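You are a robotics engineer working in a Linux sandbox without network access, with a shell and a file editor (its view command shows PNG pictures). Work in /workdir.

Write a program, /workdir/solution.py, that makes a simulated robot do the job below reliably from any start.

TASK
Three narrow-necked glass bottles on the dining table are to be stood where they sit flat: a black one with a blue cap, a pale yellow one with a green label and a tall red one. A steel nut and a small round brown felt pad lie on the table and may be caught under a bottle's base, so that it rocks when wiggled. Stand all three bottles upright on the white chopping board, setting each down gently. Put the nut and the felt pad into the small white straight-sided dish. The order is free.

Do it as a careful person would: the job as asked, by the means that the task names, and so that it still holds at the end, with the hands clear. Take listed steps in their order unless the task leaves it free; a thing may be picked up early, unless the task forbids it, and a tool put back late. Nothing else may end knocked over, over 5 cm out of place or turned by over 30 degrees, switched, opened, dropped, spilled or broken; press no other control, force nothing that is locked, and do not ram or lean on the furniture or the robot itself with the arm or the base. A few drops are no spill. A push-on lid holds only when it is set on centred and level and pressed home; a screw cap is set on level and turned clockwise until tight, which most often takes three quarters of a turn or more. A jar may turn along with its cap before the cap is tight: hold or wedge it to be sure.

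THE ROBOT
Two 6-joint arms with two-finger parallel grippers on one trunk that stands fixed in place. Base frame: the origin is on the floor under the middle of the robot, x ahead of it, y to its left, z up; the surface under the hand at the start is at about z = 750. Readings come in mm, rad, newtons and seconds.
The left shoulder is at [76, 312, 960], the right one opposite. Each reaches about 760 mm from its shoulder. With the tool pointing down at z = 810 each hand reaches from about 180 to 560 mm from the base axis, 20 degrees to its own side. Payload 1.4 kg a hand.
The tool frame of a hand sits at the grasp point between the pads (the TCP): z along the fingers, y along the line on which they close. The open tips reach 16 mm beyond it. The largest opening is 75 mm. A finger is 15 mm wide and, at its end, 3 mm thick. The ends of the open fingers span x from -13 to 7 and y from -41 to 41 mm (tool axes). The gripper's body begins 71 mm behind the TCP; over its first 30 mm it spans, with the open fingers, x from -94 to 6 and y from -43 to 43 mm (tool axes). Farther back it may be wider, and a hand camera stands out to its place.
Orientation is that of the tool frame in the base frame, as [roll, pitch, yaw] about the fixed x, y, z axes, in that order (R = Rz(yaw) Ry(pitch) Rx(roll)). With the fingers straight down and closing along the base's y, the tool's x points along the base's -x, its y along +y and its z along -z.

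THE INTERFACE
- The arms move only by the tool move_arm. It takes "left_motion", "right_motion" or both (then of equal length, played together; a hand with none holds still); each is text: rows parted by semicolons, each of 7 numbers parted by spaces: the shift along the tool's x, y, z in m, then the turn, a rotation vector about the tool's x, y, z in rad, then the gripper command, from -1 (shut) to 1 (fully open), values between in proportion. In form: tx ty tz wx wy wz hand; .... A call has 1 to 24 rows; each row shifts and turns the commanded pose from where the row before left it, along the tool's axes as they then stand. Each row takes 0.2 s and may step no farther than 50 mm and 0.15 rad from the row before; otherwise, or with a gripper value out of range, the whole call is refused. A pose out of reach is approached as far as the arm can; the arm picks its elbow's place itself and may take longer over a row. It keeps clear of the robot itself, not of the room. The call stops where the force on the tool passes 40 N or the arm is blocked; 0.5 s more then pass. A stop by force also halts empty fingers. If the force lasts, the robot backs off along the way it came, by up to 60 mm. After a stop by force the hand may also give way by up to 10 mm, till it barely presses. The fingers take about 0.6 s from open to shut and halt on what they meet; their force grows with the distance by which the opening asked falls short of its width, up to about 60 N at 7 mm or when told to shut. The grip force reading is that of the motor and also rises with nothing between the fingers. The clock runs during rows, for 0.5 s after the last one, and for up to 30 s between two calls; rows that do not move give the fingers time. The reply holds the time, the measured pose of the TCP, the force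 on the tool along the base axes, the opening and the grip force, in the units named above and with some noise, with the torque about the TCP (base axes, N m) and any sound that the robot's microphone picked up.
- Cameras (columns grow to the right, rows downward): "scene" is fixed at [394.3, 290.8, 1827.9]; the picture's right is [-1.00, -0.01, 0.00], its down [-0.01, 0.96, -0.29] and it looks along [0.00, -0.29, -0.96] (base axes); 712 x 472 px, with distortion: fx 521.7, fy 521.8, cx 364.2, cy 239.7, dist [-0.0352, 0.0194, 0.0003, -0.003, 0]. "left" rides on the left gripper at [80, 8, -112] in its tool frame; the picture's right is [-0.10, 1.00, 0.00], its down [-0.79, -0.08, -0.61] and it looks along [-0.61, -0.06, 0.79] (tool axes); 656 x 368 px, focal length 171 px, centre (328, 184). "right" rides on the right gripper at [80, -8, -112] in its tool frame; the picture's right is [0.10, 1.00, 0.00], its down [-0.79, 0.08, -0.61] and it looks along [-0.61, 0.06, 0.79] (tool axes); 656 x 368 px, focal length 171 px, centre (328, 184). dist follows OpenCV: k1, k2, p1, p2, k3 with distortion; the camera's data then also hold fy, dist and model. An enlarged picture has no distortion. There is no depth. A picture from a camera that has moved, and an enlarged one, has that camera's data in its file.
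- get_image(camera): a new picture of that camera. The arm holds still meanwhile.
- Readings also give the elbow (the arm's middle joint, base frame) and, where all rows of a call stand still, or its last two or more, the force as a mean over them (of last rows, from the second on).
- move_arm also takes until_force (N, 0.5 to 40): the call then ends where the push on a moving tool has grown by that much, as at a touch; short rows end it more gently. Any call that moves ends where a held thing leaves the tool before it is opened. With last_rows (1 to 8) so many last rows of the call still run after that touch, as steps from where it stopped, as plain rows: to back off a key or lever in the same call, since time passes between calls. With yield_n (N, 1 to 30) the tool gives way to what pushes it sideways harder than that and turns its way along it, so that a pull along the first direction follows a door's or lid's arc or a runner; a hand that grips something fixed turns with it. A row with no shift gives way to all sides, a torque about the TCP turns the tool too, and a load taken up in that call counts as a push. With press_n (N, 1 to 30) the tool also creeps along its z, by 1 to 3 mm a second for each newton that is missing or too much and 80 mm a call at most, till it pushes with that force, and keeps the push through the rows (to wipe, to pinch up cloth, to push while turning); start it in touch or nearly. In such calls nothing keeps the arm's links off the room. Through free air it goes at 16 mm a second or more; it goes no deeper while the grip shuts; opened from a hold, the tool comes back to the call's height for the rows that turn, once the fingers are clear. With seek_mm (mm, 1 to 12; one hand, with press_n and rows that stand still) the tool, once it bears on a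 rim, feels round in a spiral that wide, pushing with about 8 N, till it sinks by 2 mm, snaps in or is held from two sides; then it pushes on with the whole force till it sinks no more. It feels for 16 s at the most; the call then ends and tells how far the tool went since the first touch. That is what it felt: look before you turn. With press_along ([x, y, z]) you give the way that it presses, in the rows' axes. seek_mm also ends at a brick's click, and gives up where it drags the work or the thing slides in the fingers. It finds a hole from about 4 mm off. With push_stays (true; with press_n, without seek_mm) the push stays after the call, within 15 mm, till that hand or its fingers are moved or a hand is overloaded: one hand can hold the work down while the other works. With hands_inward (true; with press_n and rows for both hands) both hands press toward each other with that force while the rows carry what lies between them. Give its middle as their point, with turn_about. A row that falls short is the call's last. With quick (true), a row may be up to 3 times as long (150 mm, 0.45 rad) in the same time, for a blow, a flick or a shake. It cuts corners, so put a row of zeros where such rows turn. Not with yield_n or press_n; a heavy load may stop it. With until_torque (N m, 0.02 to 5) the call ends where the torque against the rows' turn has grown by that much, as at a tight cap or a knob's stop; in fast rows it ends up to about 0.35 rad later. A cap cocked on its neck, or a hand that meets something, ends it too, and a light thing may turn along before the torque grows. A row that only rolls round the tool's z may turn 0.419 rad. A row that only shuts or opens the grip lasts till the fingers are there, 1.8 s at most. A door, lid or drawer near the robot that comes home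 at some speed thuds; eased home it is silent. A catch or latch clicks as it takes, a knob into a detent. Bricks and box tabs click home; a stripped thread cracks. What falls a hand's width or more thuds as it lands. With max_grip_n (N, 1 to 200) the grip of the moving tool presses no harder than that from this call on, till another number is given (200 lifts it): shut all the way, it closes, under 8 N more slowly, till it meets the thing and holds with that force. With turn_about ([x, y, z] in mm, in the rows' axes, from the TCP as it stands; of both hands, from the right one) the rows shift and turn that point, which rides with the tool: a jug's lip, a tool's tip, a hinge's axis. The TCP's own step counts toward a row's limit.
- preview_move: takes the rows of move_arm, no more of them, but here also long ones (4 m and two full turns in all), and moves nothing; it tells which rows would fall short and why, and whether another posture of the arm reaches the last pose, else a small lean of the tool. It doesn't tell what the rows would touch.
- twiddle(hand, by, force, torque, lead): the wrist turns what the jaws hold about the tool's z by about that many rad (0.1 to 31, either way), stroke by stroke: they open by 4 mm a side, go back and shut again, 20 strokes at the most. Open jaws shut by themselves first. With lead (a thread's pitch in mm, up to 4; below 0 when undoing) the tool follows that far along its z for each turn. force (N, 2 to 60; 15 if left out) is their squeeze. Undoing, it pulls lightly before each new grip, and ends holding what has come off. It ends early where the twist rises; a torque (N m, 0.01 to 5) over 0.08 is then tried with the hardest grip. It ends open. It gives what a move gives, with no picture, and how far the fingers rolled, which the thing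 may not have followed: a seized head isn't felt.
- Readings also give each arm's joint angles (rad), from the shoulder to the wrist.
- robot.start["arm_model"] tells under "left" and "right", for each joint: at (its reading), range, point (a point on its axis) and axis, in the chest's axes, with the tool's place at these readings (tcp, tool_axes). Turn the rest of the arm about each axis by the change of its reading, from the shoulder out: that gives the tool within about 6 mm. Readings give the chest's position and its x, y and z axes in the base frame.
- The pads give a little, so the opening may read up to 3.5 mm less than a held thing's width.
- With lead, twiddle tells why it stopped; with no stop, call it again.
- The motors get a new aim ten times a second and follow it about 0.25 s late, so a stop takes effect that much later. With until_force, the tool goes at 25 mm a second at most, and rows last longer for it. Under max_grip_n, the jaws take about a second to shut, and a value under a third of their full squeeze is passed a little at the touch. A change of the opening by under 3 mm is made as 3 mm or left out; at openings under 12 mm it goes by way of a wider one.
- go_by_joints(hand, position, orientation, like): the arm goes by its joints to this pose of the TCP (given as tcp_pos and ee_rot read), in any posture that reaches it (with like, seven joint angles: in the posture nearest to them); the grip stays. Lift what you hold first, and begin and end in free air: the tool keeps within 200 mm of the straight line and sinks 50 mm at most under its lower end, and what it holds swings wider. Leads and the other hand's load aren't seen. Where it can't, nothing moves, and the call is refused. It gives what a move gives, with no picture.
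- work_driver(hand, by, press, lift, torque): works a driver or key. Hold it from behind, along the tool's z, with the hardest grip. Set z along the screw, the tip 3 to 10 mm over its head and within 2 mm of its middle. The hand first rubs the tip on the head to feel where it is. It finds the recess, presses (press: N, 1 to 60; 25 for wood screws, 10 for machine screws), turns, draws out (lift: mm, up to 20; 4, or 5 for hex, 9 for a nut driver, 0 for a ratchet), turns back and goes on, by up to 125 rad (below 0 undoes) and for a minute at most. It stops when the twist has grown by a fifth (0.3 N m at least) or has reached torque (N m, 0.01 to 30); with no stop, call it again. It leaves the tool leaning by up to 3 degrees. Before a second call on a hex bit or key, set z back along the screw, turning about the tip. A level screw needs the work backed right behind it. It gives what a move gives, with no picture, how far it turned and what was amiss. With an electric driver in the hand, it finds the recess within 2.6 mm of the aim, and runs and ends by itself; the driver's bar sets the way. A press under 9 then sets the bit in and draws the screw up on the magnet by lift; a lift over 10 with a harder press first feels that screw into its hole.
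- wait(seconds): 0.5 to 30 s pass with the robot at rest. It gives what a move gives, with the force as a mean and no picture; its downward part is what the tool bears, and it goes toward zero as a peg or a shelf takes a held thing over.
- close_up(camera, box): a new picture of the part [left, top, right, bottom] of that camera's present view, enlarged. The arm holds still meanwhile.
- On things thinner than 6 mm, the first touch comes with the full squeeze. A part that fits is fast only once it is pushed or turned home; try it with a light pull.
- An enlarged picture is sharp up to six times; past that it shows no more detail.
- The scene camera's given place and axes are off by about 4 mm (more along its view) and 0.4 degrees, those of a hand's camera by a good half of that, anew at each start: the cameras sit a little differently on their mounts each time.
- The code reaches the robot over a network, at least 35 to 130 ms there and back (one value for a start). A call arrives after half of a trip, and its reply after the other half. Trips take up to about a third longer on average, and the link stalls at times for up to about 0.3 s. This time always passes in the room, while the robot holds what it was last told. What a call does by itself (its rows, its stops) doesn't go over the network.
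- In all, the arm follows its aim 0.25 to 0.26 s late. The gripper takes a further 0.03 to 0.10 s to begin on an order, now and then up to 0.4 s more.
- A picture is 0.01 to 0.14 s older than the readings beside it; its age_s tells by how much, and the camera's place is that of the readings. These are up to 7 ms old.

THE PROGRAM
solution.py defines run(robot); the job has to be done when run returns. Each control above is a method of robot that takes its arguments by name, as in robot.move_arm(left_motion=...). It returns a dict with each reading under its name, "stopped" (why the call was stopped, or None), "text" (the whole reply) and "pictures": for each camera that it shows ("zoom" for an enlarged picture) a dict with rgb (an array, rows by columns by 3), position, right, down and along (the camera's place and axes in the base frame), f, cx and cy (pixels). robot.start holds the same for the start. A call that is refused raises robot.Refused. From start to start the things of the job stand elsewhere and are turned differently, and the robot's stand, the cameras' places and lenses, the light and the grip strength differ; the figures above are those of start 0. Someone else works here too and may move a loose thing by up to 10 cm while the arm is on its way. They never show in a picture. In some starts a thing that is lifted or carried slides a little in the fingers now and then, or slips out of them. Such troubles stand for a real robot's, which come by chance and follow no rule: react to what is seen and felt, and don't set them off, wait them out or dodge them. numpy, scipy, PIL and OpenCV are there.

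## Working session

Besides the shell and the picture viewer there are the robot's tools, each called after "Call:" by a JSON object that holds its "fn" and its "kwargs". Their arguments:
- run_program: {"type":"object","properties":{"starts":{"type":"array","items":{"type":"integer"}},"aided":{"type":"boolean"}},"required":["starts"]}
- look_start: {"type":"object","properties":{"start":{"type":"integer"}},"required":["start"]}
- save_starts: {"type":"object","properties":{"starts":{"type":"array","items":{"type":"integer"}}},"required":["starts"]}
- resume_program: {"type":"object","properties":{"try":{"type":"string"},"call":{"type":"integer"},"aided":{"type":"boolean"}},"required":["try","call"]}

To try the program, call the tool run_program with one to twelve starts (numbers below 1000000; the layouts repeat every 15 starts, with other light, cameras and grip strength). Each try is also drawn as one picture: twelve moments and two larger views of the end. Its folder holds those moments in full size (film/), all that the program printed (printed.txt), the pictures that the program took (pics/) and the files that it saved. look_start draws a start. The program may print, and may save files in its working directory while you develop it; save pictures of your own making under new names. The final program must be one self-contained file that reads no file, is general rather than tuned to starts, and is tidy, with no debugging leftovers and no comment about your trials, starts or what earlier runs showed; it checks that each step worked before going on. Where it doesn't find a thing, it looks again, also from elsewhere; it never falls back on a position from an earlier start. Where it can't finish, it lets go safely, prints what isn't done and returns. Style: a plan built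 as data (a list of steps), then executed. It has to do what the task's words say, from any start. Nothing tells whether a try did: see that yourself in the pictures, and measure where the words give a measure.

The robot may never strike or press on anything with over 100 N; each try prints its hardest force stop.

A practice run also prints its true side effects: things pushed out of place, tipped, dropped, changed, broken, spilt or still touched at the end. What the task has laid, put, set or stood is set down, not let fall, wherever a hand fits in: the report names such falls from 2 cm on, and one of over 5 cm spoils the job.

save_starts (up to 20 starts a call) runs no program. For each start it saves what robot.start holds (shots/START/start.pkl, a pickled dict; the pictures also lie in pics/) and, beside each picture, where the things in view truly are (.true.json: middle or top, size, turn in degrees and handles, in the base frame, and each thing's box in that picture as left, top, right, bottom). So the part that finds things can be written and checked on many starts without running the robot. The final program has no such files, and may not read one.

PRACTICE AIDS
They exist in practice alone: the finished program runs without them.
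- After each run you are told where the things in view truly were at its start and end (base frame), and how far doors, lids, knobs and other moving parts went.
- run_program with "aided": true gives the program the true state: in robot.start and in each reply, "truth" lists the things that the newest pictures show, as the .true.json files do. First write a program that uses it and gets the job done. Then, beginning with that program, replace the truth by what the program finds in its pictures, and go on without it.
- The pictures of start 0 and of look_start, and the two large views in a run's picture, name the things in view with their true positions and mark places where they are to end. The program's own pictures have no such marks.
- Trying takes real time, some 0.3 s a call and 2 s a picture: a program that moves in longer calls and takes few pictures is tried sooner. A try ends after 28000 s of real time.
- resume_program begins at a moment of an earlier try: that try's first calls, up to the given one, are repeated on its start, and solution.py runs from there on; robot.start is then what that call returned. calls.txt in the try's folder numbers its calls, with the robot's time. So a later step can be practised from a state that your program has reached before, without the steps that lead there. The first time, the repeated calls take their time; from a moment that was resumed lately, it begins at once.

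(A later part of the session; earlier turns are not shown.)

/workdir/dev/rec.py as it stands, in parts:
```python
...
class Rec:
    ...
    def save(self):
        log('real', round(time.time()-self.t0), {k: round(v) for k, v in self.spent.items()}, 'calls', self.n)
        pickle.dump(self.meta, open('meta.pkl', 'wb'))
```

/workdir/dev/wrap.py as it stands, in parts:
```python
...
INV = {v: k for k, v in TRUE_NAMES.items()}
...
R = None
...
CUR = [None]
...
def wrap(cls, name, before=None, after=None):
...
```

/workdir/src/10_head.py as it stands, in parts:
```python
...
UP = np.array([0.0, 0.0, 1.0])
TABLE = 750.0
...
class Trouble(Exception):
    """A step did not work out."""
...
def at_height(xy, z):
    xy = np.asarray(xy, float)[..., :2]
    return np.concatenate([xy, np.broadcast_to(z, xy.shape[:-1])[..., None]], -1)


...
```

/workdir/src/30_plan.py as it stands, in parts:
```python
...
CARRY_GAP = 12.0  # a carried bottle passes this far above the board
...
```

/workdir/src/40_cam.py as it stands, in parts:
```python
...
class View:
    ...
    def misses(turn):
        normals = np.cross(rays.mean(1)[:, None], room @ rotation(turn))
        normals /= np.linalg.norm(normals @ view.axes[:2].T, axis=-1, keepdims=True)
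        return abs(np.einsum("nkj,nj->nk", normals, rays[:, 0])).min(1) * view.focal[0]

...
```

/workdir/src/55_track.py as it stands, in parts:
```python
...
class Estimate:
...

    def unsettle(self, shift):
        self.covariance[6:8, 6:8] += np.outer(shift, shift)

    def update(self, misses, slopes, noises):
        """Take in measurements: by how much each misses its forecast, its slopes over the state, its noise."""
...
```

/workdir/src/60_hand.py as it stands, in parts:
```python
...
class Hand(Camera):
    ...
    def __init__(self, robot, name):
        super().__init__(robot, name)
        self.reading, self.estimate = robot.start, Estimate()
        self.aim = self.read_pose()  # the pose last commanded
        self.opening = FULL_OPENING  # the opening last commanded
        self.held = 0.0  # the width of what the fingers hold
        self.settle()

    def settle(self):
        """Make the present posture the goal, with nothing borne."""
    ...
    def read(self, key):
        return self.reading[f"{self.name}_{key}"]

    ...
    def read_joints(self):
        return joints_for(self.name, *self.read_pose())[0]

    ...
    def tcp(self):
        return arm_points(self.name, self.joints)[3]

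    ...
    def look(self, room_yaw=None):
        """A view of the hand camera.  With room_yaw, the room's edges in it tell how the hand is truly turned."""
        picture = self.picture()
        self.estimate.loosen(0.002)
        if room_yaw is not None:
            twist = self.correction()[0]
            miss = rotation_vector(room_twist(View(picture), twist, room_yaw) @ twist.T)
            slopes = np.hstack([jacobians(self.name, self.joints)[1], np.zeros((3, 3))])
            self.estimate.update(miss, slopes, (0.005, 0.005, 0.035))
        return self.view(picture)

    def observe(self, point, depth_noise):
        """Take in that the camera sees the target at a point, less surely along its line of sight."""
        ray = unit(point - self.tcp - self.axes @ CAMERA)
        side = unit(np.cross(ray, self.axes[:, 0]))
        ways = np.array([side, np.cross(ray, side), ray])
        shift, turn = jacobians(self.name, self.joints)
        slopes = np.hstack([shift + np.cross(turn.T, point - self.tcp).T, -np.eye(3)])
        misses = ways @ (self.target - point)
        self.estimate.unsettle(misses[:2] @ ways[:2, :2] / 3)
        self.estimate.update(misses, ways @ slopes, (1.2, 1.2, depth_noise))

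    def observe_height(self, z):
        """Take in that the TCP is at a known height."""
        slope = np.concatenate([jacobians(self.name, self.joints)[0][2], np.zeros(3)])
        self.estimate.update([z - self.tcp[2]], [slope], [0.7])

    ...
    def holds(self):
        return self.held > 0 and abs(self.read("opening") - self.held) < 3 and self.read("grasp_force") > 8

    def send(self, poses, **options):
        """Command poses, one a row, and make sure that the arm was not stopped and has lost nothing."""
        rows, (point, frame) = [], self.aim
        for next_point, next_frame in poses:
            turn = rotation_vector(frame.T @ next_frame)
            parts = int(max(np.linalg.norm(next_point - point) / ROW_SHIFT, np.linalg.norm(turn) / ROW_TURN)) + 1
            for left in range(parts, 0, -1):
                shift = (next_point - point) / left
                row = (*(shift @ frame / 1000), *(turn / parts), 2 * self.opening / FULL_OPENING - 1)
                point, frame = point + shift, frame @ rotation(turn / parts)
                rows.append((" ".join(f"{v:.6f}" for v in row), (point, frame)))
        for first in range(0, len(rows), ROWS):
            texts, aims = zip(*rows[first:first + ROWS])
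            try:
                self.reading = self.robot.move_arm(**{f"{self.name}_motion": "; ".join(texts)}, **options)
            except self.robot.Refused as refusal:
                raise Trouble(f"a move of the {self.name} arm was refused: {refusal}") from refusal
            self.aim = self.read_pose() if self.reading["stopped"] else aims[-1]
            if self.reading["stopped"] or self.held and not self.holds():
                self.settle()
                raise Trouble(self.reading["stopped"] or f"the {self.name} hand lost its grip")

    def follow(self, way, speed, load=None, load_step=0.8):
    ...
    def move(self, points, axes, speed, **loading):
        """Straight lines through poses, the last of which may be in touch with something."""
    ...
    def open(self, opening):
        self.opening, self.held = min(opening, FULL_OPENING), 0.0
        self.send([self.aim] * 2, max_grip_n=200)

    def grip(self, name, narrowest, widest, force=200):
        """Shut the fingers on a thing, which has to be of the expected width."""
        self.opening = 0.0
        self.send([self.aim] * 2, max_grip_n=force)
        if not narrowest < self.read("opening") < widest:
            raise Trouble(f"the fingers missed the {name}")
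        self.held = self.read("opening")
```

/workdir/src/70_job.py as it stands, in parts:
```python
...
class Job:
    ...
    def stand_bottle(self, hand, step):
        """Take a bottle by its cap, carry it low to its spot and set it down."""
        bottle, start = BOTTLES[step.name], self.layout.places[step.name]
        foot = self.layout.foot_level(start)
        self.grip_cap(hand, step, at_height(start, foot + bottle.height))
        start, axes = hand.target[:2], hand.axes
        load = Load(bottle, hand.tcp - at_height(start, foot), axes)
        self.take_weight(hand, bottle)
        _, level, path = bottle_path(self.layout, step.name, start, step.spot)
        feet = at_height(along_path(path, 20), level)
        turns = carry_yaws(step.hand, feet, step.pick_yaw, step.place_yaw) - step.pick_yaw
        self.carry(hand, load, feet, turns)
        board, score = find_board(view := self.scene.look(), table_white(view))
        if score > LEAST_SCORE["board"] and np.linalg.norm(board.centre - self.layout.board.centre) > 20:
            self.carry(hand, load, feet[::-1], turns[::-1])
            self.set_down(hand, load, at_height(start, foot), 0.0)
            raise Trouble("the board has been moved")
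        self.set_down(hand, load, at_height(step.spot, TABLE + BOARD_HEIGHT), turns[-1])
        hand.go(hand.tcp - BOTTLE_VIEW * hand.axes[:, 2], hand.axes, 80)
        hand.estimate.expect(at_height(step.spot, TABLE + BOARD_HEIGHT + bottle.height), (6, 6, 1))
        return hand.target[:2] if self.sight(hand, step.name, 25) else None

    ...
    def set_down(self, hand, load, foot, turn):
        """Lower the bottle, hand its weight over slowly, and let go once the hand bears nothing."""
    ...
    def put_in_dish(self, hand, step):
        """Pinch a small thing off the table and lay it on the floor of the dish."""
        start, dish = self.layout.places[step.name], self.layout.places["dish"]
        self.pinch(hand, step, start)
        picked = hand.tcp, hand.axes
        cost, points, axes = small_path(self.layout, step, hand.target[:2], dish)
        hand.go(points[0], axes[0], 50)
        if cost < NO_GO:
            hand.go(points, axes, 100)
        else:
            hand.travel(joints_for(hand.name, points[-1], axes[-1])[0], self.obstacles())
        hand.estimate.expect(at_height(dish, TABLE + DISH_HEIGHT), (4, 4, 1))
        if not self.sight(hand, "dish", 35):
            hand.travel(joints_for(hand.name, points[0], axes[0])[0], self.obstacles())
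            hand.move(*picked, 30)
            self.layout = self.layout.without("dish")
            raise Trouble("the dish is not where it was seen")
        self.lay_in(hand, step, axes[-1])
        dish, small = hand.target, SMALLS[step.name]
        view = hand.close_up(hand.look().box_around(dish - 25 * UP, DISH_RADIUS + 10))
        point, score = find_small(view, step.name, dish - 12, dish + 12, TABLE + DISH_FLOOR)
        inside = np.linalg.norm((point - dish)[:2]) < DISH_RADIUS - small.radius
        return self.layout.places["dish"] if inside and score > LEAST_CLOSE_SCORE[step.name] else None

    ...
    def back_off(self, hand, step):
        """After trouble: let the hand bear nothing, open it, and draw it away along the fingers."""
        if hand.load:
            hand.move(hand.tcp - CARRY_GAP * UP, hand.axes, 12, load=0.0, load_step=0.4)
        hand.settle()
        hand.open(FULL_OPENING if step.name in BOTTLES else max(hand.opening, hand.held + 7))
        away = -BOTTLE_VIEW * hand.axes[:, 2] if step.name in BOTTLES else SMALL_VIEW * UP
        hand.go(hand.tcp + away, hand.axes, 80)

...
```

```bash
python3 - <<'E'
f='/workdir/src/20_kin.py'; s=open(f).read()
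s=s.replace('''def tool_axes(''','''def tucked(swing):
    """The posture that holds the hand above the tallest bottle, its camera looking at the table."""
    return np.array([swing, -0.12, 1.6, 1.42, 0.0, 0.0])


def tool_axes(''').replace("TUCKED = np.array([0.0, -0.12, 1.6, 1.42, 0.0, 0.0])\n","")
open(f,'w').write(s)
f='/workdir/src/30_plan.py'; s=open(f).read()
s=s.replace("""        tucked = np.concatenate([q[:1], TUCKED[1:]])
""","").replace("for tuck in ([], [tucked])]","for tuck in ([], [tucked(q[0])])]")
open(f,'w').write(s)
E
cat > dev/wrap.py <<'E'


# ======== dev logging
INV = {v: k for k, v in TRUE_NAMES.items()}
_run = run
R = None
def tru(n):
    t = R.truth.get(INV.get(n, n))
    return '' if t is None else f"{np.r_[t['centre'][:2], t['foot_top_z']].round().astype(int)} t{t['tilt']}"
CUR = [None]
def st(hand, tag):
    log(f'{R.n:3d} {tag:9s}', hand.tcp, 'e', hand.read_pose()[0]-arm_points(hand.name, hand.goal)[3], f'w {hand.load:.1f} {hand.borne():.1f} op', hand.read('opening'), '|', tru(CUR[0]))
def wrap(cls, name, before=None, after=None):
    f = getattr(cls, name)
    static = isinstance(cls.__dict__[name], staticmethod)
    def g(*a, **k):
        if before: before(*a, **k)
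        r = f(*a, **k)
        if after: after(r, *a, **k)
        return r
    setattr(cls, name, staticmethod(g) if static else g)
def _ex(job, s):
    CUR[0] = s.name
    log('==', s.name, s.hand, np.round(np.degrees([v for v in s[2:6] if np.ndim(v) == 0])), s[5] if np.ndim(s[5]) else '', round(s.cost))
wrap(Job, 'execute', _ex)
def _sv(r, job):
    L = job.layout
    def e(n):
        t = R.truth.get(INV[n]); return '-' if n not in L.places else f'{L.places[n].round().astype(int)}' + (f'{np.linalg.norm(L.places[n]-t["centre"][:2]):.0f}' if t else '')
    log(f'{R.n:3d} SURVEY', *[f'{n[:3]} {e(n)}' for n in ('dish', *THINGS)], 'board', L.board and (L.board.centre, round(np.degrees(L.board.yaw)), int(L.board.back)), 'clutter', len(L.clutter))
def _tag(t):
    def f(*a, **k): R.tag = t
    return f
wrap(Job, 'survey', _tag('survey'), _sv)
wrap(Job, 'search', lambda job: log('SEARCH', job.missing()))
for fn in ('find_cap', 'find_rim', 'find_small', 'find_bottle', 'find_dish', 'find_board'):
    def mk(fn, f=globals()[fn]):
        def g(*a, **k):
            r = f(*a, **k); SC.append(f'{fn[5:8]} {r.score:.2f}'); FOUND[0] = r; return r
        return g
    globals()[fn] = mk(fn)
SC, FOUND = [], [None]
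def _flush(*a, **k):
    if SC: log('      scores', *SC); SC.clear()
wrap(Job, 'survey', None, _flush)
def _sg0(job, hand, name, reach, level=True): R.tag = ('sight', name); hand._t0 = hand.target
def _sg(r, job, hand, name, reach, level=True):
    log(f'{R.n:3d} sight', *SC, 'miss', FOUND[0].point-hand._t0, 'rel', (hand.target-hand.tcp)@hand.axes, 'off', (hand.estimate.offsets*1000).round().astype(int), '|', tru(name)); SC.clear()
wrap(Job, 'sight', _sg0, _sg)
wrap(Hand, 'grip', lambda h, *a: st(h, 'at'), lambda r, h, *a: st(h, 'shut'))
wrap(Hand, 'open', lambda h, *a: st(h, 'to open'), lambda r, h, *a: st(h, 'opened'))
wrap(Job, 'take_weight', None, lambda r, h, b: st(h, 'taken'))
wrap(Job, 'touch_down', None, lambda r, h, *a: st(h, 'touched'))
wrap(Load, 'check_slide', _tag('slide'), lambda r, l, h, v: (st(h, f'sl {l.slide:.0f} {SC[-1][4:]} foot {(h.tcp-l.lever)[2]-l.slide:.0f}'), SC.clear()))
wrap(Job, 'back_off', lambda j, h, s: st(h, 'TROUBLE'), lambda r, j, h, s: st(h, 'backed'))
wrap(Job, 'park', _flush)
_print = print
def print(*a, **k):
    _print(*a, **k)
    if 'file' not in k: _print('PRINT', *a, file=LOG, flush=True)
def run(robot):
    global R
    R = Rec(robot)
    try: _run(R)
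    finally: R.save()
E
cat > dev/mk.sh <<'E'
cd /workdir
S="src/10_head.py src/20_kin.py src/30_plan.py src/40_cam.py src/45_match.py src/50_find.py src/52_camera.py src/55_track.py src/60_hand.py src/70_job.py"
if [ "$1" = dev ]; then cat $S dev/truth.py dev/rec.py dev/wrap.py $2 > solution.py; else cat $S > solution.py; fi
python3 -m py_compile solution.py; python3 -m pyflakes solution.py 2>/dev/null; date
E
sh dev/mk.sh dev
```

```text
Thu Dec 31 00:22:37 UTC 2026
```

```bash
cd /workdir && cat > dev/ed.py <<'E'
def sub(f,a,b,n=1):
    f='/workdir/'+f; s=open(f).read(); assert a in s,(f,a); open(f,'w').write(s.replace(a,b,n))
E
python3 - <<'E'
exec(open('/workdir/dev/ed.py').read())
f='src/60_hand.py'
sub(f,'''            if self.reading["stopped"] or self.held and not self.holds():
                self.settle()
                raise Trouble(self.reading["stopped"] or f"the {self.name} hand lost its grip")
''','''            trouble = self.reading["stopped"]
            if self.held and not self.holds():
                self.reading = self.robot.wait(seconds=1.0)
                trouble = trouble if self.holds() else f"the {self.name} hand lost its grip"
            if trouble:
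                self.settle()
                raise Trouble(trouble)
''')
sub(f,'''        self.held = self.read("opening")
''','''        self.held, self.grip_height = self.read("opening"), self.tcp[2]
''')
sub(f,'''        self.settle()

    def settle''','''        self.grip_height = TABLE  # how high the TCP was when it took that up
        self.settle()

    def settle''')
f='src/70_job.py'
sub(f,'''            self.set_down(hand, load, at_height(start, foot), 0.0)
''','')
sub(f,'''        picked = hand.tcp, hand.axes
''','')
sub(f,'''            hand.move(*picked, 30)
''','')
sub(f,'''        """After trouble: let the hand bear nothing, open it, and draw it away along the fingers."""
        if hand.load:
            hand.move(hand.tcp - CARRY_GAP * UP, hand.axes, 12, load=0.0, load_step=0.4)
        hand.settle()
''','''        """After trouble: set down what the hand still holds, open it, and draw it away."""
        if hand.holds():
            hand.move(at_height(hand.tcp, hand.grip_height), hand.axes, 20)
            hand.move(at_height(hand.tcp, hand.grip_height), hand.axes, 12, load=0.0, load_step=0.4)
        hand.settle()
''')
E
sh dev/mk.sh dev
```

```text
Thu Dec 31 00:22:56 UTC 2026
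```

Call:
{"fn": "run_program", "kwargs": {"starts": [3,9], "aided": true}}

```text
start 3: the program ran to its end; ended at 264 s after 237 calls; force stops 0; side effects: none; picture: runs/010_start3/film.png
truly, at the start (base frame, mm): soy sauce bottle middle [389.0, 112.0, 835.0], turned -10.0 degrees; chopping board middle [590.0, 20.0, 755.0], turned -90.0 degrees; steel nut middle [300.0, 114.0, 753.0], turned 23.0 degrees; ramekin middle [381.0, 0.0, 773.0], turned -92.0 degrees; salad dressing bottle middle [506.0, -171.0, 845.0], turned -106.0 degrees; felt pad middle [358.0, -158.0, 752.0], turned -160.0 degrees; rosehip syrup bottle middle [596.0, 283.0, 875.0], turned 117.0 degrees
truly, at the end (base frame, mm): soy sauce bottle middle [553.0, 50.0, 846.0], turned -7.0 degrees; chopping board middle [590.0, 20.0, 755.0], turned -90.0 degrees; steel nut middle [377.0, 0.0, 761.0], turned -25.0 degrees; ramekin middle [381.0, 0.0, 773.0], turned -92.0 degrees; salad dressing bottle middle [593.0, -30.0, 856.0], turned -95.0 degrees; felt pad middle [379.0, -5.0, 756.0], turned -145.0 degrees; rosehip syrup bottle middle [637.0, 104.0, 886.0], turned 98.0 degrees
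yellow bottle: the right hand lost its grip
red bottle: the left hand lost its grip
Done: the bottles stand on the board, and the nut and the felt pad lie in the dish.

start 9: the program ran to its end; ended at 235 s after 214 calls; force stops 0; side effects: none; picture: runs/010_start9/film.png
truly, at the start (base frame, mm): soy sauce bottle middle [311.0, 90.0, 835.0], turned 6.0 degrees; chopping board middle [576.0, 24.0, 755.0], turned 87.0 degrees; steel nut middle [377.0, 68.0, 753.0], turned 142.0 degrees; ramekin middle [387.0, -82.0, 773.0], turned 131.0 degrees; salad dressing bottle middle [427.0, -306.0, 845.0], turned -125.0 degrees; felt pad middle [306.0, -96.0, 752.0], turned 58.0 degrees; rosehip syrup bottle middle [455.0, 275.0, 875.0], turned 24.0 degrees
truly, at the end (base frame, mm): soy sauce bottle middle [621.0, -19.0, 846.0], turned -25.0 degrees; chopping board middle [576.0, 24.0, 755.0], turned 87.0 degrees; steel nut middle [385.0, -78.0, 761.0], turned 129.0 degrees; ramekin middle [388.0, -81.0, 773.0], turned 130.0 degrees; salad dressing bottle middle [533.0, -69.0, 856.0], turned -97.0 degrees; felt pad middle [385.0, -76.0, 756.0], turned 157.0 degrees; rosehip syrup bottle middle [547.0, 50.0, 886.0], turned 2.0 degrees
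black bottle: the bottle finds no ground
Done: the bottles stand on the board, and the nut and the felt pad lie in the dish.
```

```bash
cd /workdir && cut -c1-200 runs/010_start3/log.txt; grep -B9 -A4 "PRINT black" runs/010_start9/log.txt | cut -c1-200
```

```text
 10 SURVEY dis [384   2]4 bla [391 113]2 yel [ 507 -168]3 red [597 282]1 fel [ 359 -156]3 nut [302 115]2 board (array([592.,  20.]), 270, 140) clutter 16
      scores boa 0.90 dis 0.95 bot 0.96 bot 0.91 bot 0.97 sma 0.90 sma 0.95
== yellow bottle right [30. 17. 27.] [592. -24.] 4
 13 sight cap 0.93 miss [ 2.5 -0.4  4.3] rel [-18.5  -0.2  70.4] off [  1   7   7 -11   2  -1] | [ 506 -171  750  940] t0
 16 sight cap 0.97 miss [-2.5 -0.7  1.7] rel [-16.3   0.3  29.9] off [ 0 11  6 -9  2  7] | [ 506 -171  750  940] t0
 19 sight cap 0.99 miss [ 0.3 -0.2 -2.2] rel [-15.5  -0.2  -6. ] off [-1  5  7  0 -5 20] | [ 506 -171  750  940] t0
 19 at        [ 504.7 -169.6  923.8] e [-0.8  0.2 -0. ] w 0.0 -0.2 op 74.9 | [ 506 -171  750  940] t0
 20 shut      [ 505.2 -169.4  923.8] e [-0.3  0.4 -0. ] w 0.0 -0.1 op 30.7 | [ 506 -171  750  940] t0
 22 taken     [ 505.6 -169.2  927.3] e [ 0.5  0.2 -1.4] w 5.1 5.1 op 30.7 | [ 505 -171  751  942] t1
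   STOP 23 stopped in row 3 (right hand): the held thing left the tool; the commanded pose is now the measured one
PRINT yellow bottle: the right hand lost its grip
 24 TROUBLE   [ 525.1 -163.8  993.1] e [-0.  0.  0.] w 0.0 0.0 op 0.0 | [ 505 -172  750  940] t0
 24 to open   [ 525.1 -163.8  993.1] e [-0.  0.  0.] w 0.0 0.0 op 0.0 | [ 505 -172  750  940] t0
 25 opened    [ 525.1 -163.6  993.1] e [-0.   0.2  0. ] w 0.0 0.0 op 74.9 | [ 505 -172  750  940] t0
 26 backed    [ 454.  -183.3 1024. ] e [0.5 0.9 1.6] w 0.0 -0.2 op 74.9 | [ 505 -172  750  940] t0
 34 SURVEY dis [384   2]4 bla [391 113]2 yel [ 507 -168]5 red [597 282]1 fel [ 359 -156]3 nut [302 115]2 board (array([592.,  20.]), 270, 140) clutter 16
      scores boa 0.90 dis 0.95 bot 0.96 bot 0.90 bot 0.97 sma 0.90 sma 0.95
== yellow bottle right [30. 17. 27.] [592. -24.] 4
 37 sight cap 1.01 miss [-0.9 -0.9 -3.9] rel [-16.5  -2.2  72.9] off [-2  5  2 11  4 32] | [ 505 -172  750  940] t0
 40 sight cap 0.96 miss [-2.1 -2.5  0.8] rel [-17.5   0.5  30.8] off [ 0  8  2 13 -2 42] | [ 505 -172  750  940] t0
 43 sight cap 1.01 miss [-1.2 -1.1 -2.1] rel [-15.8   0.2  -6.8] off [ 0  5  2 16 -7 47] | [ 505 -172  750  940] t0
 43 at        [ 504.3 -170.7  922.3] e [-1.  -0.6 -0.6] w 0.0 -0.1 op 74.9 | [ 505 -172  750  940] t0
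 44 shut      [ 506.3 -170.1  924.8] e [ 1. -0.  2.] w 0.0 -0.0 op 30.4 | [ 505 -172  750  940] t0
 46 taken     [ 507.2 -170.5  927.9] e [ 0.9 -0.4 -1.9] w 4.7 4.7 op 30.4 | [ 505 -172  750  941] t1
 49 sl 0 0.92 foot 773 [ 507.1 -169.   947.4] e [1.5 0.8 0.5] w 4.7 4.7 op 30.4 | [ 506 -172  771  961] t0
 52 sl 0 0.90 foot 777 [ 545.4 -105.4  951.7] e [ 1.2 -0.2  4.7] w 4.4 4.4 op 30.4 | [ 546 -110  776  967] t1
 56 sl 0 0.94 foot 774 [591.5 -23.9 949. ] e [-0.3 -0.1  1.9] w 4.6 4.6 op 30.4 | [592 -30 774 964] t0
 59 to open   [591.7 -24.9 933.7] e [-0.4 -0.7 -2.2] w 0.0 -0.2 op 30.4 | [593 -30 761 951] t0
 60 opened    [591.8 -25.2 934.4] e [-0.3 -1.1 -1.5] w 0.0 -0.2 op 60.3 | [593 -30 761 951] t0
 63 sight cap 1.00 miss [-0.1 -2.1 -3.9] rel [-13.8  -0.9  71.2] off [ 1  1  2 25 -2 45] | [593 -30 761 951] t0
 71 SURVEY dis [384   2]4 bla [391 113]2 yel [595 -27]4 red [597 282]1 fel [ 359 -156]3 nut [302 115]2 board (array([592.,  20.]), 270, 140) clutter 17
      scores boa 0.89 dis 0.95 bot 0.96 bot 0.89 bot 0.97 sma 0.91 sma 0.95
== black bottle left [ 30. -30. -26.] [552.  56.] 5
 74 sight cap 0.98 miss [-7.6 -6.9  9.7] rel [-21.4  -8.7  67.7] off [  6   9  14 -18  13  -7] | [389 112 750 920] t0
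 77 sight cap 0.90 miss [-18.9  13.4   2.5] rel [-18.9   0.8  24.9] off [  3  24  15 -26  17  -9] | [389 112 750 920] t0
 80 sight cap 0.96 miss [-1.   0.8 -3.3] rel [-15.6  -0.1  -7.5] off [  3  17  14 -16  19  -6] | [389 112 750 920] t0
 80 at        [383.7 113.6 903.4] e [ 0.  -0.  -1.3] w 0.0 0.0 op 74.9 | [389 112 750 920] t0
 81 shut      [384.6 113.1 904.4] e [ 0.9 -0.5 -0.3] w 0.0 -0.2 op 30.9 | [389 111 750 920] t1
 83 taken     [388.3 110.9 915.7] e [ 3.5 -2.2  6.3] w 4.2 4.2 op 30.9 | [392 108 759 930] t1
 86 sl 0 0.86 foot 774 [384.6 112.9 928. ] e [ 0.9 -0.9  1.8] w 3.8 3.8 op 30.9 | [389 110 773 944] t0
 89 sl 0 0.85 foot 773 [457.9  88.5 926.9] e [-0.6 -0.5  0.8] w 3.3 3.3 op 30.9 | [462  83 775 945] t1
 93 sl 0 0.84 foot 772 [549.5  56.6 926.1] e [-1.5  0.  -0.3] w 3.6 3.6 op 30.9 | [553  50 776 946] t0
 96 to open   [549.3  57.1 909.7] e [-2.3  0.8 -5.8] w 0.0 0.3 op 30.9 | [553  50 761 931] t0
 97 opened    [549.3  57.1 909.7] e [-2.3  0.8 -5.8] w 0.0 0.3 op 60.1 | [553  50 761 931] t0
100 sight cap 1.01 miss [-4.7 -0.1 -7.6] rel [-13.8  -2.5  71.2] off [ 3  5 11 16 26 14] | [553  50 761 931] t0
108 SURVEY dis [384   2]4 bla [554  52]3 yel [595 -27]4 red [597 282]1 fel [ 359 -156]3 nut [302 115]2 board (array([592.,  20.]), 270, 140) clutter 17
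      scores boa 0.88 dis 0.95 bot 0.92 bot 0.88 bot 0.97 sma 0.90 sma 0.95
== red bottle left [ 30.  -2. -19.] [632. 104.] 5
111 sight cap 1.00 miss [-10.1   5.9  -3.7] rel [-12.2   5.2  70.1] off [-2  4  6 21 26 17] | [ 596  283  750 1000] t0
114 sight cap 1.02 miss [-8.3  2.7  1.2] rel [-15.1   2.5  29.9] off [-5  9  4 22 27 17] | [ 596  283  750 1000] t0
117 sight cap 0.97 miss [-4.9  0.1 -1.8] rel [-14.8   0.3  -8.6] off [-6  8  4 23 27 18] | [ 596  283  750 1000] t0
117 at        [592.3 285.2 982.4] e [-0.2 -0.3 -0.3] w 0.0 0.0 op 74.9 | [ 596  283  750 1000] t0
118 shut      [593.  285.9 983. ] e [0.4 0.4 0.3] w 0.0 -0.0 op 30.4 | [ 596  282  750 1000] t0
119 taken     [592.5 286.1 986.4] e [-0.4  0.2 -1.6] w 6.2 6.2 op 30.4 | [ 594  283  750 1001] t1
123 sl 0 0.82 foot 769 [ 593.3  284.8 1001.7] e [ 1.4 -1.1 -2.6] w 7.3 7.4 op 30.4 | [ 595  283  766 1017] t1
   STOP 124 stopped in row 6 (left hand): the held thing left the tool; the commanded pose is now the measured one
PRINT red bottle: the left hand lost its grip
125 TROUBLE   [ 627.5  202.7 1082.6] e [0. 0. 0.] w 0.0 -0.0 op 0.0 | [ 612  239  750 1000] t0
125 to open   [ 627.5  202.7 1082.6] e [0. 0. 0.] w 0.0 -0.0 op 0.0 | [ 612  239  750 1000] t0
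126 opened    [ 627.5  202.8 1082.7] e [0.  0.1 0.1] w 0.0 0.0 op 74.9 | [ 612  239  750 1000] t0
127 backed    [ 553.5  215.1 1104.8] e [ 1.2 -0.7 -1.9] w 0.0 -0.1 op 74.9 | [ 612  239  750 1000] t0
135 SURVEY dis [384   2]4 bla [554  52]3 yel [595 -27]4 red [613 238]1 fel [ 359 -156]3 nut [302 115]2 board (array([592.,  20.]), 270, 140) clutter 17
      scores boa 0.88 dis 0.95 bot 0.92 bot 0.88 bot 0.95 sma 0.91 sma 0.95
== red bottle left [ 30.  -6. -19.] [632. 104.] 4
138 sight cap 0.99 miss [-8.5  0.8 -2.7] rel [-9.6  0.8 70.6] off [-6  6  0 28 25 19] | [ 612  239  750 1000] t0
141 sight cap 1.00 miss [-6.8 -0.   1.3] rel [-14.1  -0.7  29.2] off [-5 10 -1 28 24 20] | [ 612  239  750 1000] t0
144 sight cap 0.97 miss [-5.   0.2 -1.4] rel [-14.6  -0.9  -8.7] off [-4 10 -2 29 23 21] | [ 612  239  750 1000] t0
144 at        [609.3 239.4 982.7] e [-0.1  0.7  0. ] w 0.0 0.2 op 74.9 | [ 612  239  750 1000] t0
145 shut      [610.2 239.4 984.2] e [0.7 0.7 1.5] w 0.0 0.0 op 30.4 | [ 612  238  750 1000] t0
146 taken     [610.1 239.8 987.6] e [-0.1  0.4 -1.6] w 5.9 5.9 op 30.4 | [ 610  239  750 1001] t0
151 sl 0 0.94 foot 768 [ 610.1  238.9 1001.8] e [ 0.9 -0.5 -3.8] w 7.5 7.5 op 30.4 | [ 610  238  764 1016] t1
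156 sl 0 0.93 foot 777 [ 619.5  181.4 1010.9] e [-0.4 -0.   4.5] w 6.7 6.7 op 30.4 | [ 622  181  775 1026] t0
160 sl 4 0.92 foot 769 [ 633.2  103.4 1006.9] e [ 0.1 -1.1  0.5] w 6.7 6.7 op 30.4 | [ 635  104  768 1019] t1
163 to open   [633.9 103.7 996. ] e [ 0.6 -1.  -3.1] w 0.0 -0.3 op 30.4 | [ 636  104  761 1011] t0
164 opened    [634.1 104.  995.5] e [ 0.8 -0.7 -3.6] w 0.0 -0.4 op 60.3 | [ 637  104  761 1011] t0
167 sight cap 0.98 miss [-3.7  0.2 -2.8] rel [-8.  -1.  67.9] off [-4  8 -3 35 20 23] | [ 637  104  761 1011] t0
175 SURVEY dis [384   2]4 bla [554  52]3 yel [595 -27]4 red [637 106]2 fel [ 359 -156]3 nut [302 115]2 board (array([592.,  20.]), 270, 140) clutter 17
      scores boa 0.83 dis 0.95 bot 0.91 bot 0.88 bot 0.92 sma 0.90 sma 0.95
== felt pad right [26. 90. 43. 76.]  0
178 sight sma 0.70 miss [-6.8  1.2  0. ] rel [ 8.6  2.4 83. ] off [-3  1 -3 23  2 43] | [ 358 -158  750  754] t0
181 sight sma 0.59 miss [-0.8 -0.4  0. ] rel [ 1.2 -0.1 29.1] off [-3  1 -4 24  2 43] | [ 358 -158  750  754] t0
184 touched   [ 355.2 -154.1  766.6] e [1.2 0.8 8.6] w 0.0 -5.2 op 50.2 | [ 358 -158  750  754] t0
186 sight sma 0.53 miss [-0.6  0.2  0. ] rel [ 1.9  0.  12.2] off [-3  2 -5 22  2 43] | [ 358 -158  750  754] t0
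186 at        [ 355.5 -154.1  766.1] e [1.2 0.8 8.6] w 0.0 -5.2 op 50.2 | [ 358 -158  750  754] t0
187 shut      [ 356.5 -154.4  765.9] e [2.2 0.5 8.4] w 0.0 -4.9 op 20.8 | [ 359 -159  750  754] t0
191 sight rim 0.65 miss [-3.7  4.7 -3. ] rel [ 1.9  5.2 31.3] off [-7  3 -5 26  2 42] | [381   0 750 795] t0
193 to open   [373.9  -2.3 775.5] e [-0.5 -0.8  4.3] w 0.0 -0.5 op 20.8 | [378  -5 754 763] t12
194 opened    [373.8  -2.9 772.8] e [-0.6 -1.4  1.6] w 0.0 -0.2 op 27.8 | [378  -5 754 758] t0
      scores sma 0.81
205 SURVEY dis [384   2]4 bla [554  52]3 yel [595 -27]4 red [637 106]2 fel [379  -3]2 nut [302 115]2 board (array([592.,  20.]), 270, 140) clutter 17
      scores boa 0.83 dis 0.94 bot 0.91 bot 0.88 bot 0.92 sma 0.86 sma 0.95
== nut left [  8.  90. -43.  76.]  2
208 sight sma 0.94 miss [-8.8 -3.2  0. ] rel [12.7  1.5 80.6] off [-2  8 -9 33 24 22] | [300 114 750 756] t0
211 sight sma 0.91 miss [-0.4 -0.8  0. ] rel [ 1.6  0.1 25.9] off [-1  7 -8 34 24 22] | [300 114 750 756] t0
214 touched   [295.2 111.9 765.5] e [ 0.3 -0.3  7.4] w 0.0 -3.5 op 50.2 | [300 114 750 756] t0
216 sight sma 0.88 miss [-0.6 -0.6  0. ] rel [0.3 0.1 9.5] off [ 0  5 -8 34 24 22] | [300 114 750 756] t0
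216 at        [295.3 112.  766. ] e [ 0.3 -0.3  7.4] w 0.0 -3.5 op 50.2 | [300 114 750 756] t0
217 shut      [296.4 111.4 766.1] e [ 1.4 -0.9  7.6] w 0.0 -3.1 op 13.5 | [301 112 750 756] t0
221 sight rim 0.80 miss [-8.9 -4.8  2.3] rel [  1.2 -11.1  27.6] off [ 5  7 -8 37 26 24] | [381   0 750 795] t0
224 to open   [371.3   3.5 776.3] e [-0.9 -0.6  5.1] w 0.0 -0.7 op 13.0 | [377   1 757 768] t12
225 opened    [372.5   2.9 775.9] e [ 0.3 -1.2  4.8] w 0.0 -0.9 op 20.0 | [378   0 758 765] t0
      scores sma 0.91
237 SURVEY dis [384   2]4 bla [554  52]3 yel [595 -27]4 red [637 106]2 fel [379  -3]2 nut [376   2]2 board (array([592.,  20.]), 270, 140) clutter 17
      scores boa 0.83 dis 0.94 bot 0.91 bot 0.88 bot 0.92 sma 0.57 sma 0.86
PRINT Done: the bottles stand on the board, and the nut and the felt pad lie in the dish.
real 487 {'move_arm': 359, 'get_image': 36, 'close_up': 51, 'wait': 4} calls 237
 19 sight cap 1.00 miss [-2.1  5.1 24.9] rel [-20.3   3.7  29.7] off [-13   9  14 -12   0   2] | [311  90 750 920] t0
 22 sight cap 0.99 miss [-1.1  1.6 15.7] rel [-20.9   1.2 -12. ] off [-14  24  21 -23   9   1] | [311  90 750 920] t0
 23 at        [298.2  99.  902. ] e [ 0.9  0.1 -1.8] w 0.0 -0.1 op 75.0 | [311  90 750 920] t0
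 24 shut      [297.9  98.8 902. ] e [ 0.6 -0.1 -1.8] w 0.0 0.1 op 29.8 | [311  90 750 920] t0
 26 taken     [298.9  98.6 905.4] e [ 1.1 -0.1 -1.6] w 4.1 4.1 op 29.8 | [310  89 752 922] t0
 29 sl 0 0.71 foot 773 [296.9 100.4 924.6] e [0.6 2.1 1.4] w 3.2 3.2 op 29.8 | [310  93 772 943] t1
 32 sl 0 0.72 foot 771 [387.4  65.1 923. ] e [-1.6 -0.1  0.5] w 3.7 3.7 op 29.8 | [399  61 777 947] t0
 35 sl 0 0.80 foot 773 [500.2  26.4 925.1] e [-0.4  0.8  3.4] w 3.2 3.2 op 29.8 | [514  25 783 955] t2
 39 sl 0 0.77 foot 771 [611.8 -14.7 923. ] e [-1.3  0.7  1.8] w 3.4 3.4 op 29.8 | [626 -13 787 959] t2
PRINT black bottle: the bottle finds no ground
 44 TROUBLE   [608.9 -16.9 894.1] e [-5.2 -2.2 -7.2] w 0.0 1.4 op 29.8 | [624 -18 761 931] t0
 46 to open   [607.3 -16.7 895.4] e [0. 0. 0.] w 0.0 -0.2 op 29.8 | [622 -19 761 932] t1
 47 opened    [608.7 -17.5 897.7] e [ 1.3 -0.9  2.4] w 0.0 0.2 op 74.5 | [621 -19 761 931] t0
 48 backed    [549.5 -48.4 936.4] e [ 0.7 -0.  -4.8] w 0.0 0.2 op 74.5 | [621 -19 761 931] t0
```

```bash
cd /workdir && cut -c1-170 runs/010_start9/log.txt | grep -v "SURVEY\|scores\|opened\|shut\|taken" | head -75; grep "view\|near\|at  " runs/009_start9/log.txt | head -9 | cut -c1-170
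```

```text
== black bottle right [30. 57. 27.] [614.1 -14. ] 8
 16 sight cap 0.98 miss [-10.   24.1  30.6] rel [-18.6  21.4  70.9] off [-10   2   8  -7 -17   9] | [311  90 750 920] t0
 19 sight cap 1.00 miss [-2.1  5.1 24.9] rel [-20.3   3.7  29.7] off [-13   9  14 -12   0   2] | [311  90 750 920] t0
 22 sight cap 0.99 miss [-1.1  1.6 15.7] rel [-20.9   1.2 -12. ] off [-14  24  21 -23   9   1] | [311  90 750 920] t0
 23 at        [298.2  99.  902. ] e [ 0.9  0.1 -1.8] w 0.0 -0.1 op 75.0 | [311  90 750 920] t0
 29 sl 0 0.71 foot 773 [296.9 100.4 924.6] e [0.6 2.1 1.4] w 3.2 3.2 op 29.8 | [310  93 772 943] t1
 32 sl 0 0.72 foot 771 [387.4  65.1 923. ] e [-1.6 -0.1  0.5] w 3.7 3.7 op 29.8 | [399  61 777 947] t0
 35 sl 0 0.80 foot 773 [500.2  26.4 925.1] e [-0.4  0.8  3.4] w 3.2 3.2 op 29.8 | [514  25 783 955] t2
 39 sl 0 0.77 foot 771 [611.8 -14.7 923. ] e [-1.3  0.7  1.8] w 3.4 3.4 op 29.8 | [626 -13 787 959] t2
PRINT black bottle: the bottle finds no ground
 44 TROUBLE   [608.9 -16.9 894.1] e [-5.2 -2.2 -7.2] w 0.0 1.4 op 29.8 | [624 -18 761 931] t0
 46 to open   [607.3 -16.7 895.4] e [0. 0. 0.] w 0.0 -0.2 op 29.8 | [622 -19 761 932] t1
 48 backed    [549.5 -48.4 936.4] e [ 0.7 -0.  -4.8] w 0.0 0.2 op 74.5 | [621 -19 761 931] t0
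== yellow bottle right [30. -1. 27.] [531.7 -57.8] 7
 60 sight cap 1.01 miss [-11.1   1.6  -5.7] rel [-17.4   3.9  68.9] off [-12  37  19  25  15 -18] | [ 427 -306  750  940] t0
 63 sight cap 0.98 miss [-12.6  -0.5  -3. ] rel [-14.   -1.4  31.2] off [-10  37  13  37  12 -21] | [ 427 -306  750  940] t0
 66 sight cap 0.99 miss [-12.2  -1.9  -4.8] rel [-14.4  -1.3  -8.6] off [ -7  33  11  46   8 -20] | [ 427 -306  750  940] t0
 66 at        [ 423.8 -306.1  922.3] e [ 0.2 -0.2 -0.4] w 0.0 -0.1 op 74.5 | [ 427 -306  750  940] t0
 71 sl 0 0.73 foot 771 [ 424.7 -306.1  944.4] e [ 0.6  0.4 -0.7] w 3.5 3.5 op 29.1 | [ 426 -305  770  961] t1
 74 sl 0 0.72 foot 770 [ 454.3 -235.4  943.6] e [-0.7 -1.1 -2.3] w 4.0 4.0 op 29.1 | [ 456 -240  772  963] t1
 77 sl 0 0.77 foot 775 [ 495.4 -145.5  948.7] e [1.4 0.4 3.3] w 3.7 3.7 op 29.1 | [ 500 -152  779  969] t1
 81 sl 0 0.77 foot 775 [531.9 -55.9 948.5] e [ 0.  -0.2  3.1] w 4.1 4.1 op 29.1 | [537 -65 781 972] t1
 85 to open   [529.4 -57.5 926.8] e [-2.6 -0.8 -8.1] w 0.0 0.6 op 29.1 | [534 -66 761 952] t1
 89 sight cap 1.00 miss [-13.7  -8.2 -11. ] rel [-12.1  -2.8  64.2] off [ -3  32   9  59  12 -27] | [533 -69 761 951] t0
== red bottle left [ 30.  -4. -26.] [557.5  53. ] 6
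101 sight cap 0.98 miss [  3.3   1.9 -19.2] rel [-11.5   3.9  75.2] off [-1 -5 -8 11 -3  2] | [ 455  275  750 1000] t0
104 sight cap 1.02 miss [  7.3   3.8 -10.2] rel [-10.8   2.3  36.8] off [ -7 -18 -19  27   6   7] | [ 455  275  750 1000] t0
107 sight cap 1.01 miss [ 8.4  1.3 -2.3] rel [-12.6   0.2  -5.2] off [ -9 -27 -20  31  12  10] | [ 455  275  750 1000] t0
108 at        [458.7 277.9 982.4] e [0.2 1.1 0.3] w 0.0 -0.2 op 75.0 | [ 455  275  750 1000] t0
115 sl 0 0.48 foot 775 [ 460.6  276.7 1007.4] e [ 0.9 -0.9  1. ] w 7.6 7.6 op 31.0 | [ 457  277  771 1022] t1
118 sl 0 0.41 foot 773 [ 487.8  208.5 1005.7] e [-2.6  0.1 -1.1] w 7.8 7.7 op 31.0 | [ 480  208  767 1019] t1
121 sl 0 0.32 foot 776 [ 527.3  122.4 1008.8] e [-1.2  0.3  1.3] w 7.7 7.7 op 31.0 | [ 518  121  766 1018] t1
125 sl 0 0.29 foot 778 [ 558.4   53.4 1010.3] e [-0.3  0.1  2.8] w 6.9 6.8 op 31.0 | [ 549   51  764 1015] t1
131 to open   [ 561.2   51.5 1004.6] e [ 3.8 -2.  10.8] w 0.0 -0.9 op 31.0 | [ 550   49  760 1013] t2
135 sight cap 0.96 miss [-3.9  2.4 11.7] rel [-9.6 -0.4 64.5] off [-10 -21 -20 -11  19  19] | [ 547   50  761 1011] t0
== felt pad left [-148.   90.  -49.   76.]  15
148 sight sma 0.88 miss [ 7.6 -2.4  0. ] rel [ 6.6  1.4 85.3] off [-17 -26 -18 -10  29  14] | [306 -96 750 754] t0
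151 sight sma 0.68 miss [-2.8 -4.   0. ] rel [-3.5 -0.5 25.3] off [-15 -20 -18 -15  28  15] | [306 -96 750 754] t0
157 touched   [ 312.5 -101.2  778.4] e [ 1.4 -0.3 20.2] w 0.0 -2.5 op 50.1 | [306 -96 750 754] t0
159 sight sma 0.88 miss [-1.8 -1.8  0. ] rel [ 0.6  0.2 18. ] off [-16  -5 -18 -25  28  14] | [306 -96 750 754] t0
159 at        [ 312.1 -101.5  772. ] e [ 1.4 -0.3 20.2] w 0.0 -2.6 op 50.1 | [306 -96 750 754] t0
164 sight rim 0.63 miss [15.9 -1.8  5.3] rel [-12.3  11.2  23.1] off [-21  -2 -16 -35  29  14] | [388 -81 750 795] t0
166 to open   [396.  -79.7 777. ] e [ 0.5 -1.6  5.7] w 0.0 -1.1 op 20.8 | [385 -75 753 764] t14
== nut left [-36.  90. -49.  76.]  0
184 sight sma 0.93 miss [17.6 -2.8  0. ] rel [-4.6 10.9 80.1] off [-24  -7 -13 -43  29  12] | [377  68 750 756] t0
188 sight sma 0.79 miss [ 1.6 -1.6  0. ] rel [-0.9 -0.  22. ] off [-24  -4 -12 -44  30  13] | [377  68 750 756] t0
191 touched   [391.5  64.8 768. ] e [-0.7  0.6 10. ] w 0.0 -5.7 op 49.8 | [377  68 750 756] t0
193 sight sma 0.85 miss [-0.2 -0.2  0. ] rel [-0.2 -0.3  9.6] off [-24   0 -13 -48  30  12] | [377  68 750 756] t0
193 at        [391.5  64.7 766.2] e [-0.7  0.6 10. ] w 0.0 -5.7 op 49.8 | [377  68 750 756] t0
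198 sight rim 0.71 miss [11.8 -8.  -1.2] rel [-9.9  3.7 31.9] off [-26  -2  -6 -50  31  12] | [388 -81 750 795] t0
200 to open   [393.6 -81.4 776.8] e [ 1.1 -0.2  5.4] w 0.0 -0.8 op 13.9 | [385 -77 758 768] t13
PRINT Done: the bottles stand on the board, and the nut and the felt pad lie in the dish.
real 437 {'move_arm': 330, 'get_image': 31, 'close_up': 47} calls 214
 16 view     [273.7  31.5 942.8] err [ 0.2 -0.2 -0.2] [ 0  1 -5  8 -2  5] w 0.0 0.2 op 75.0 tw [-5.8  2.3  1. ] | [311  90 835] 0
 19 near     [291.6  59.8 922.9] err [-0.7 -1.1 -0.1] [ 0 -4  6 -4  1 -6] w 0.0 -0.1 op 75.0 tw [-6.   2.2  0.8] | [311  90 835] 0
 20 at       [313.3  89.6 903.6] err [ 2.3 -0.4  0.6] [-4  1 -3  0 -2 -3] w 0.0 0.0 op 75.0 tw [-6.   2.2  0.8] | [311  90 835] 0
 42 view     [ 358.8 -303.7  963.5] err [1.1 1.2 0.5] [  8   5  -4  -1 -12  20] w 0.0 -0.0 op 75.0 tw [-0.7  5.3  0.8] | [ 427 -306  845] 0
 45 near     [ 392.7 -305.1  941.7] err [ 0.3  0.3 -1.3] [ 1  6  0 -2  1 -3] w 0.0 -0.0 op 75.0 tw [-0.8  5.4  0.9] | [ 427 -306  845] 0
 46 at       [ 427.3 -306.2  922.9] err [ 0.3 -0.2 -0.1] [-1  2 -3  3  1 -2] w 0.0 0.1 op 75.0 tw [-0.8  5.4  0.9] | [ 427 -306  845] 0
 67 view     [ 383.6  278.  1024.5] err [-2.3 -1.4  1.5] [ -2 -14   6   2  -4   0] w 0.0 0.0 op 75.0 tw [ 1.  -3.8  0.1] | [455 275 875] 0
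 70 near     [ 419.4  277.7 1000.3] err [-1.   0.5 -2.7] [ 0  0  8 -4  4 -2] w 0.0 -0.1 op 75.0 tw [ 1.2 -3.8  0. ] | [455 275 875] 0
 71 at       [454.3 275.9 981.7] err [-0.7  0.9 -1.3] [ 0  2 -1  6  4  1] w 0.0 0.2 op 75.0 tw [ 1.2 -3.8  0. ] | [455 275 875] 0
```

```bash
cd /workdir && python3 - <<'E'
exec(open('/workdir/dev/ed.py').read())
f='src/55_track.py'
s=open(f).read(); s=s[:s.index('    def unsettle')]+'''    def update(self, misses, slopes, noises, sure):
        """Take in measurements: by how much each misses its forecast, its slopes over the state, its noise.

        A surprise casts doubt on the estimate where the measurement is a sure one, and else on the measurement.
        """
        before = self.state
        for miss, slope, noise, trusted in zip(misses, slopes, noises, sure):
            miss -= slope @ (self.state - before)
            if trusted:
                self.covariance *= np.clip(miss**2 / 3 / (slope @ self.covariance @ slope + noise**2), 1, 10)
            shared = self.covariance @ slope
            variance = max(slope @ shared + noise**2, 0 if trusted else miss**2 / 3)
            self.state = self.state + shared * miss / variance
            self.covariance = self.covariance - np.outer(shared, shared) / variance
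'''
open(f,'w').write(s)
f='src/60_hand.py'
sub(f,"(0.005, 0.005, 0.035))","(0.004, 0.004, 0.035), (True, True, False))")
sub(f,'''        misses = ways @ (self.target - point)
        self.estimate.unsettle(misses[:2] @ ways[:2, :2] / 3)
        self.estimate.update(misses, ways @ slopes, (1.2, 1.2, depth_noise))
''','''        self.estimate.update(ways @ (self.target - point), ways @ slopes, (1.0, 1.0, depth_noise), (True, True, False))
''')
sub(f,"[slope], [0.7])","[slope], [0.7], [True])")
f='dev/wrap.py'
sub(f,"_print = print",'''EV = []
def ev(hand, kind, *data): EV.append((hand.name, kind, hand.read_joints(), hand.load, R.n, CUR[0], R.truth.get(INV.get(CUR[0])), *data))
_rt = room_twist; TW = [None]
def room_twist(*a):
    TW[0] = _rt(*a); return TW[0]
def _lk0(hand, room_yaw=None): TW[0] = None
wrap(Hand, 'look', _lk0, lambda r, h, room_yaw=None: ev(h, 'look', TW[0]))
wrap(Hand, 'observe', lambda h, p, dn: ev(h, 'observe', (p-h.tcp)@h.axes, dn))
wrap(Hand, 'observe_height', lambda h, z: ev(h, 'height', z))
wrap(Hand, 'travel', None, lambda r, h, *a: ev(h, 'travel'))
wrap(Hand, 'grip', None, lambda r, h, *a: ev(h, 'grip'))
wrap(Load, 'check_slide', None, lambda r, l, h, v: ev(h, 'carry', l.slide))
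wrap(Estimate, 'expect', lambda e, p, s: EV.append((id(e), 'expect', np.array(p), s)))
wrap(Hand, '__init__', None, lambda r, h, *a: EV.append((id(h.estimate), 'new', h.name)))
_print = print''')
sub(f,"    finally: R.save()","    finally: R.save(); pickle.dump(EV, open('ev.pkl', 'wb'))")
E
sh dev/mk.sh dev
```

```text
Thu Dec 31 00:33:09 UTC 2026
```

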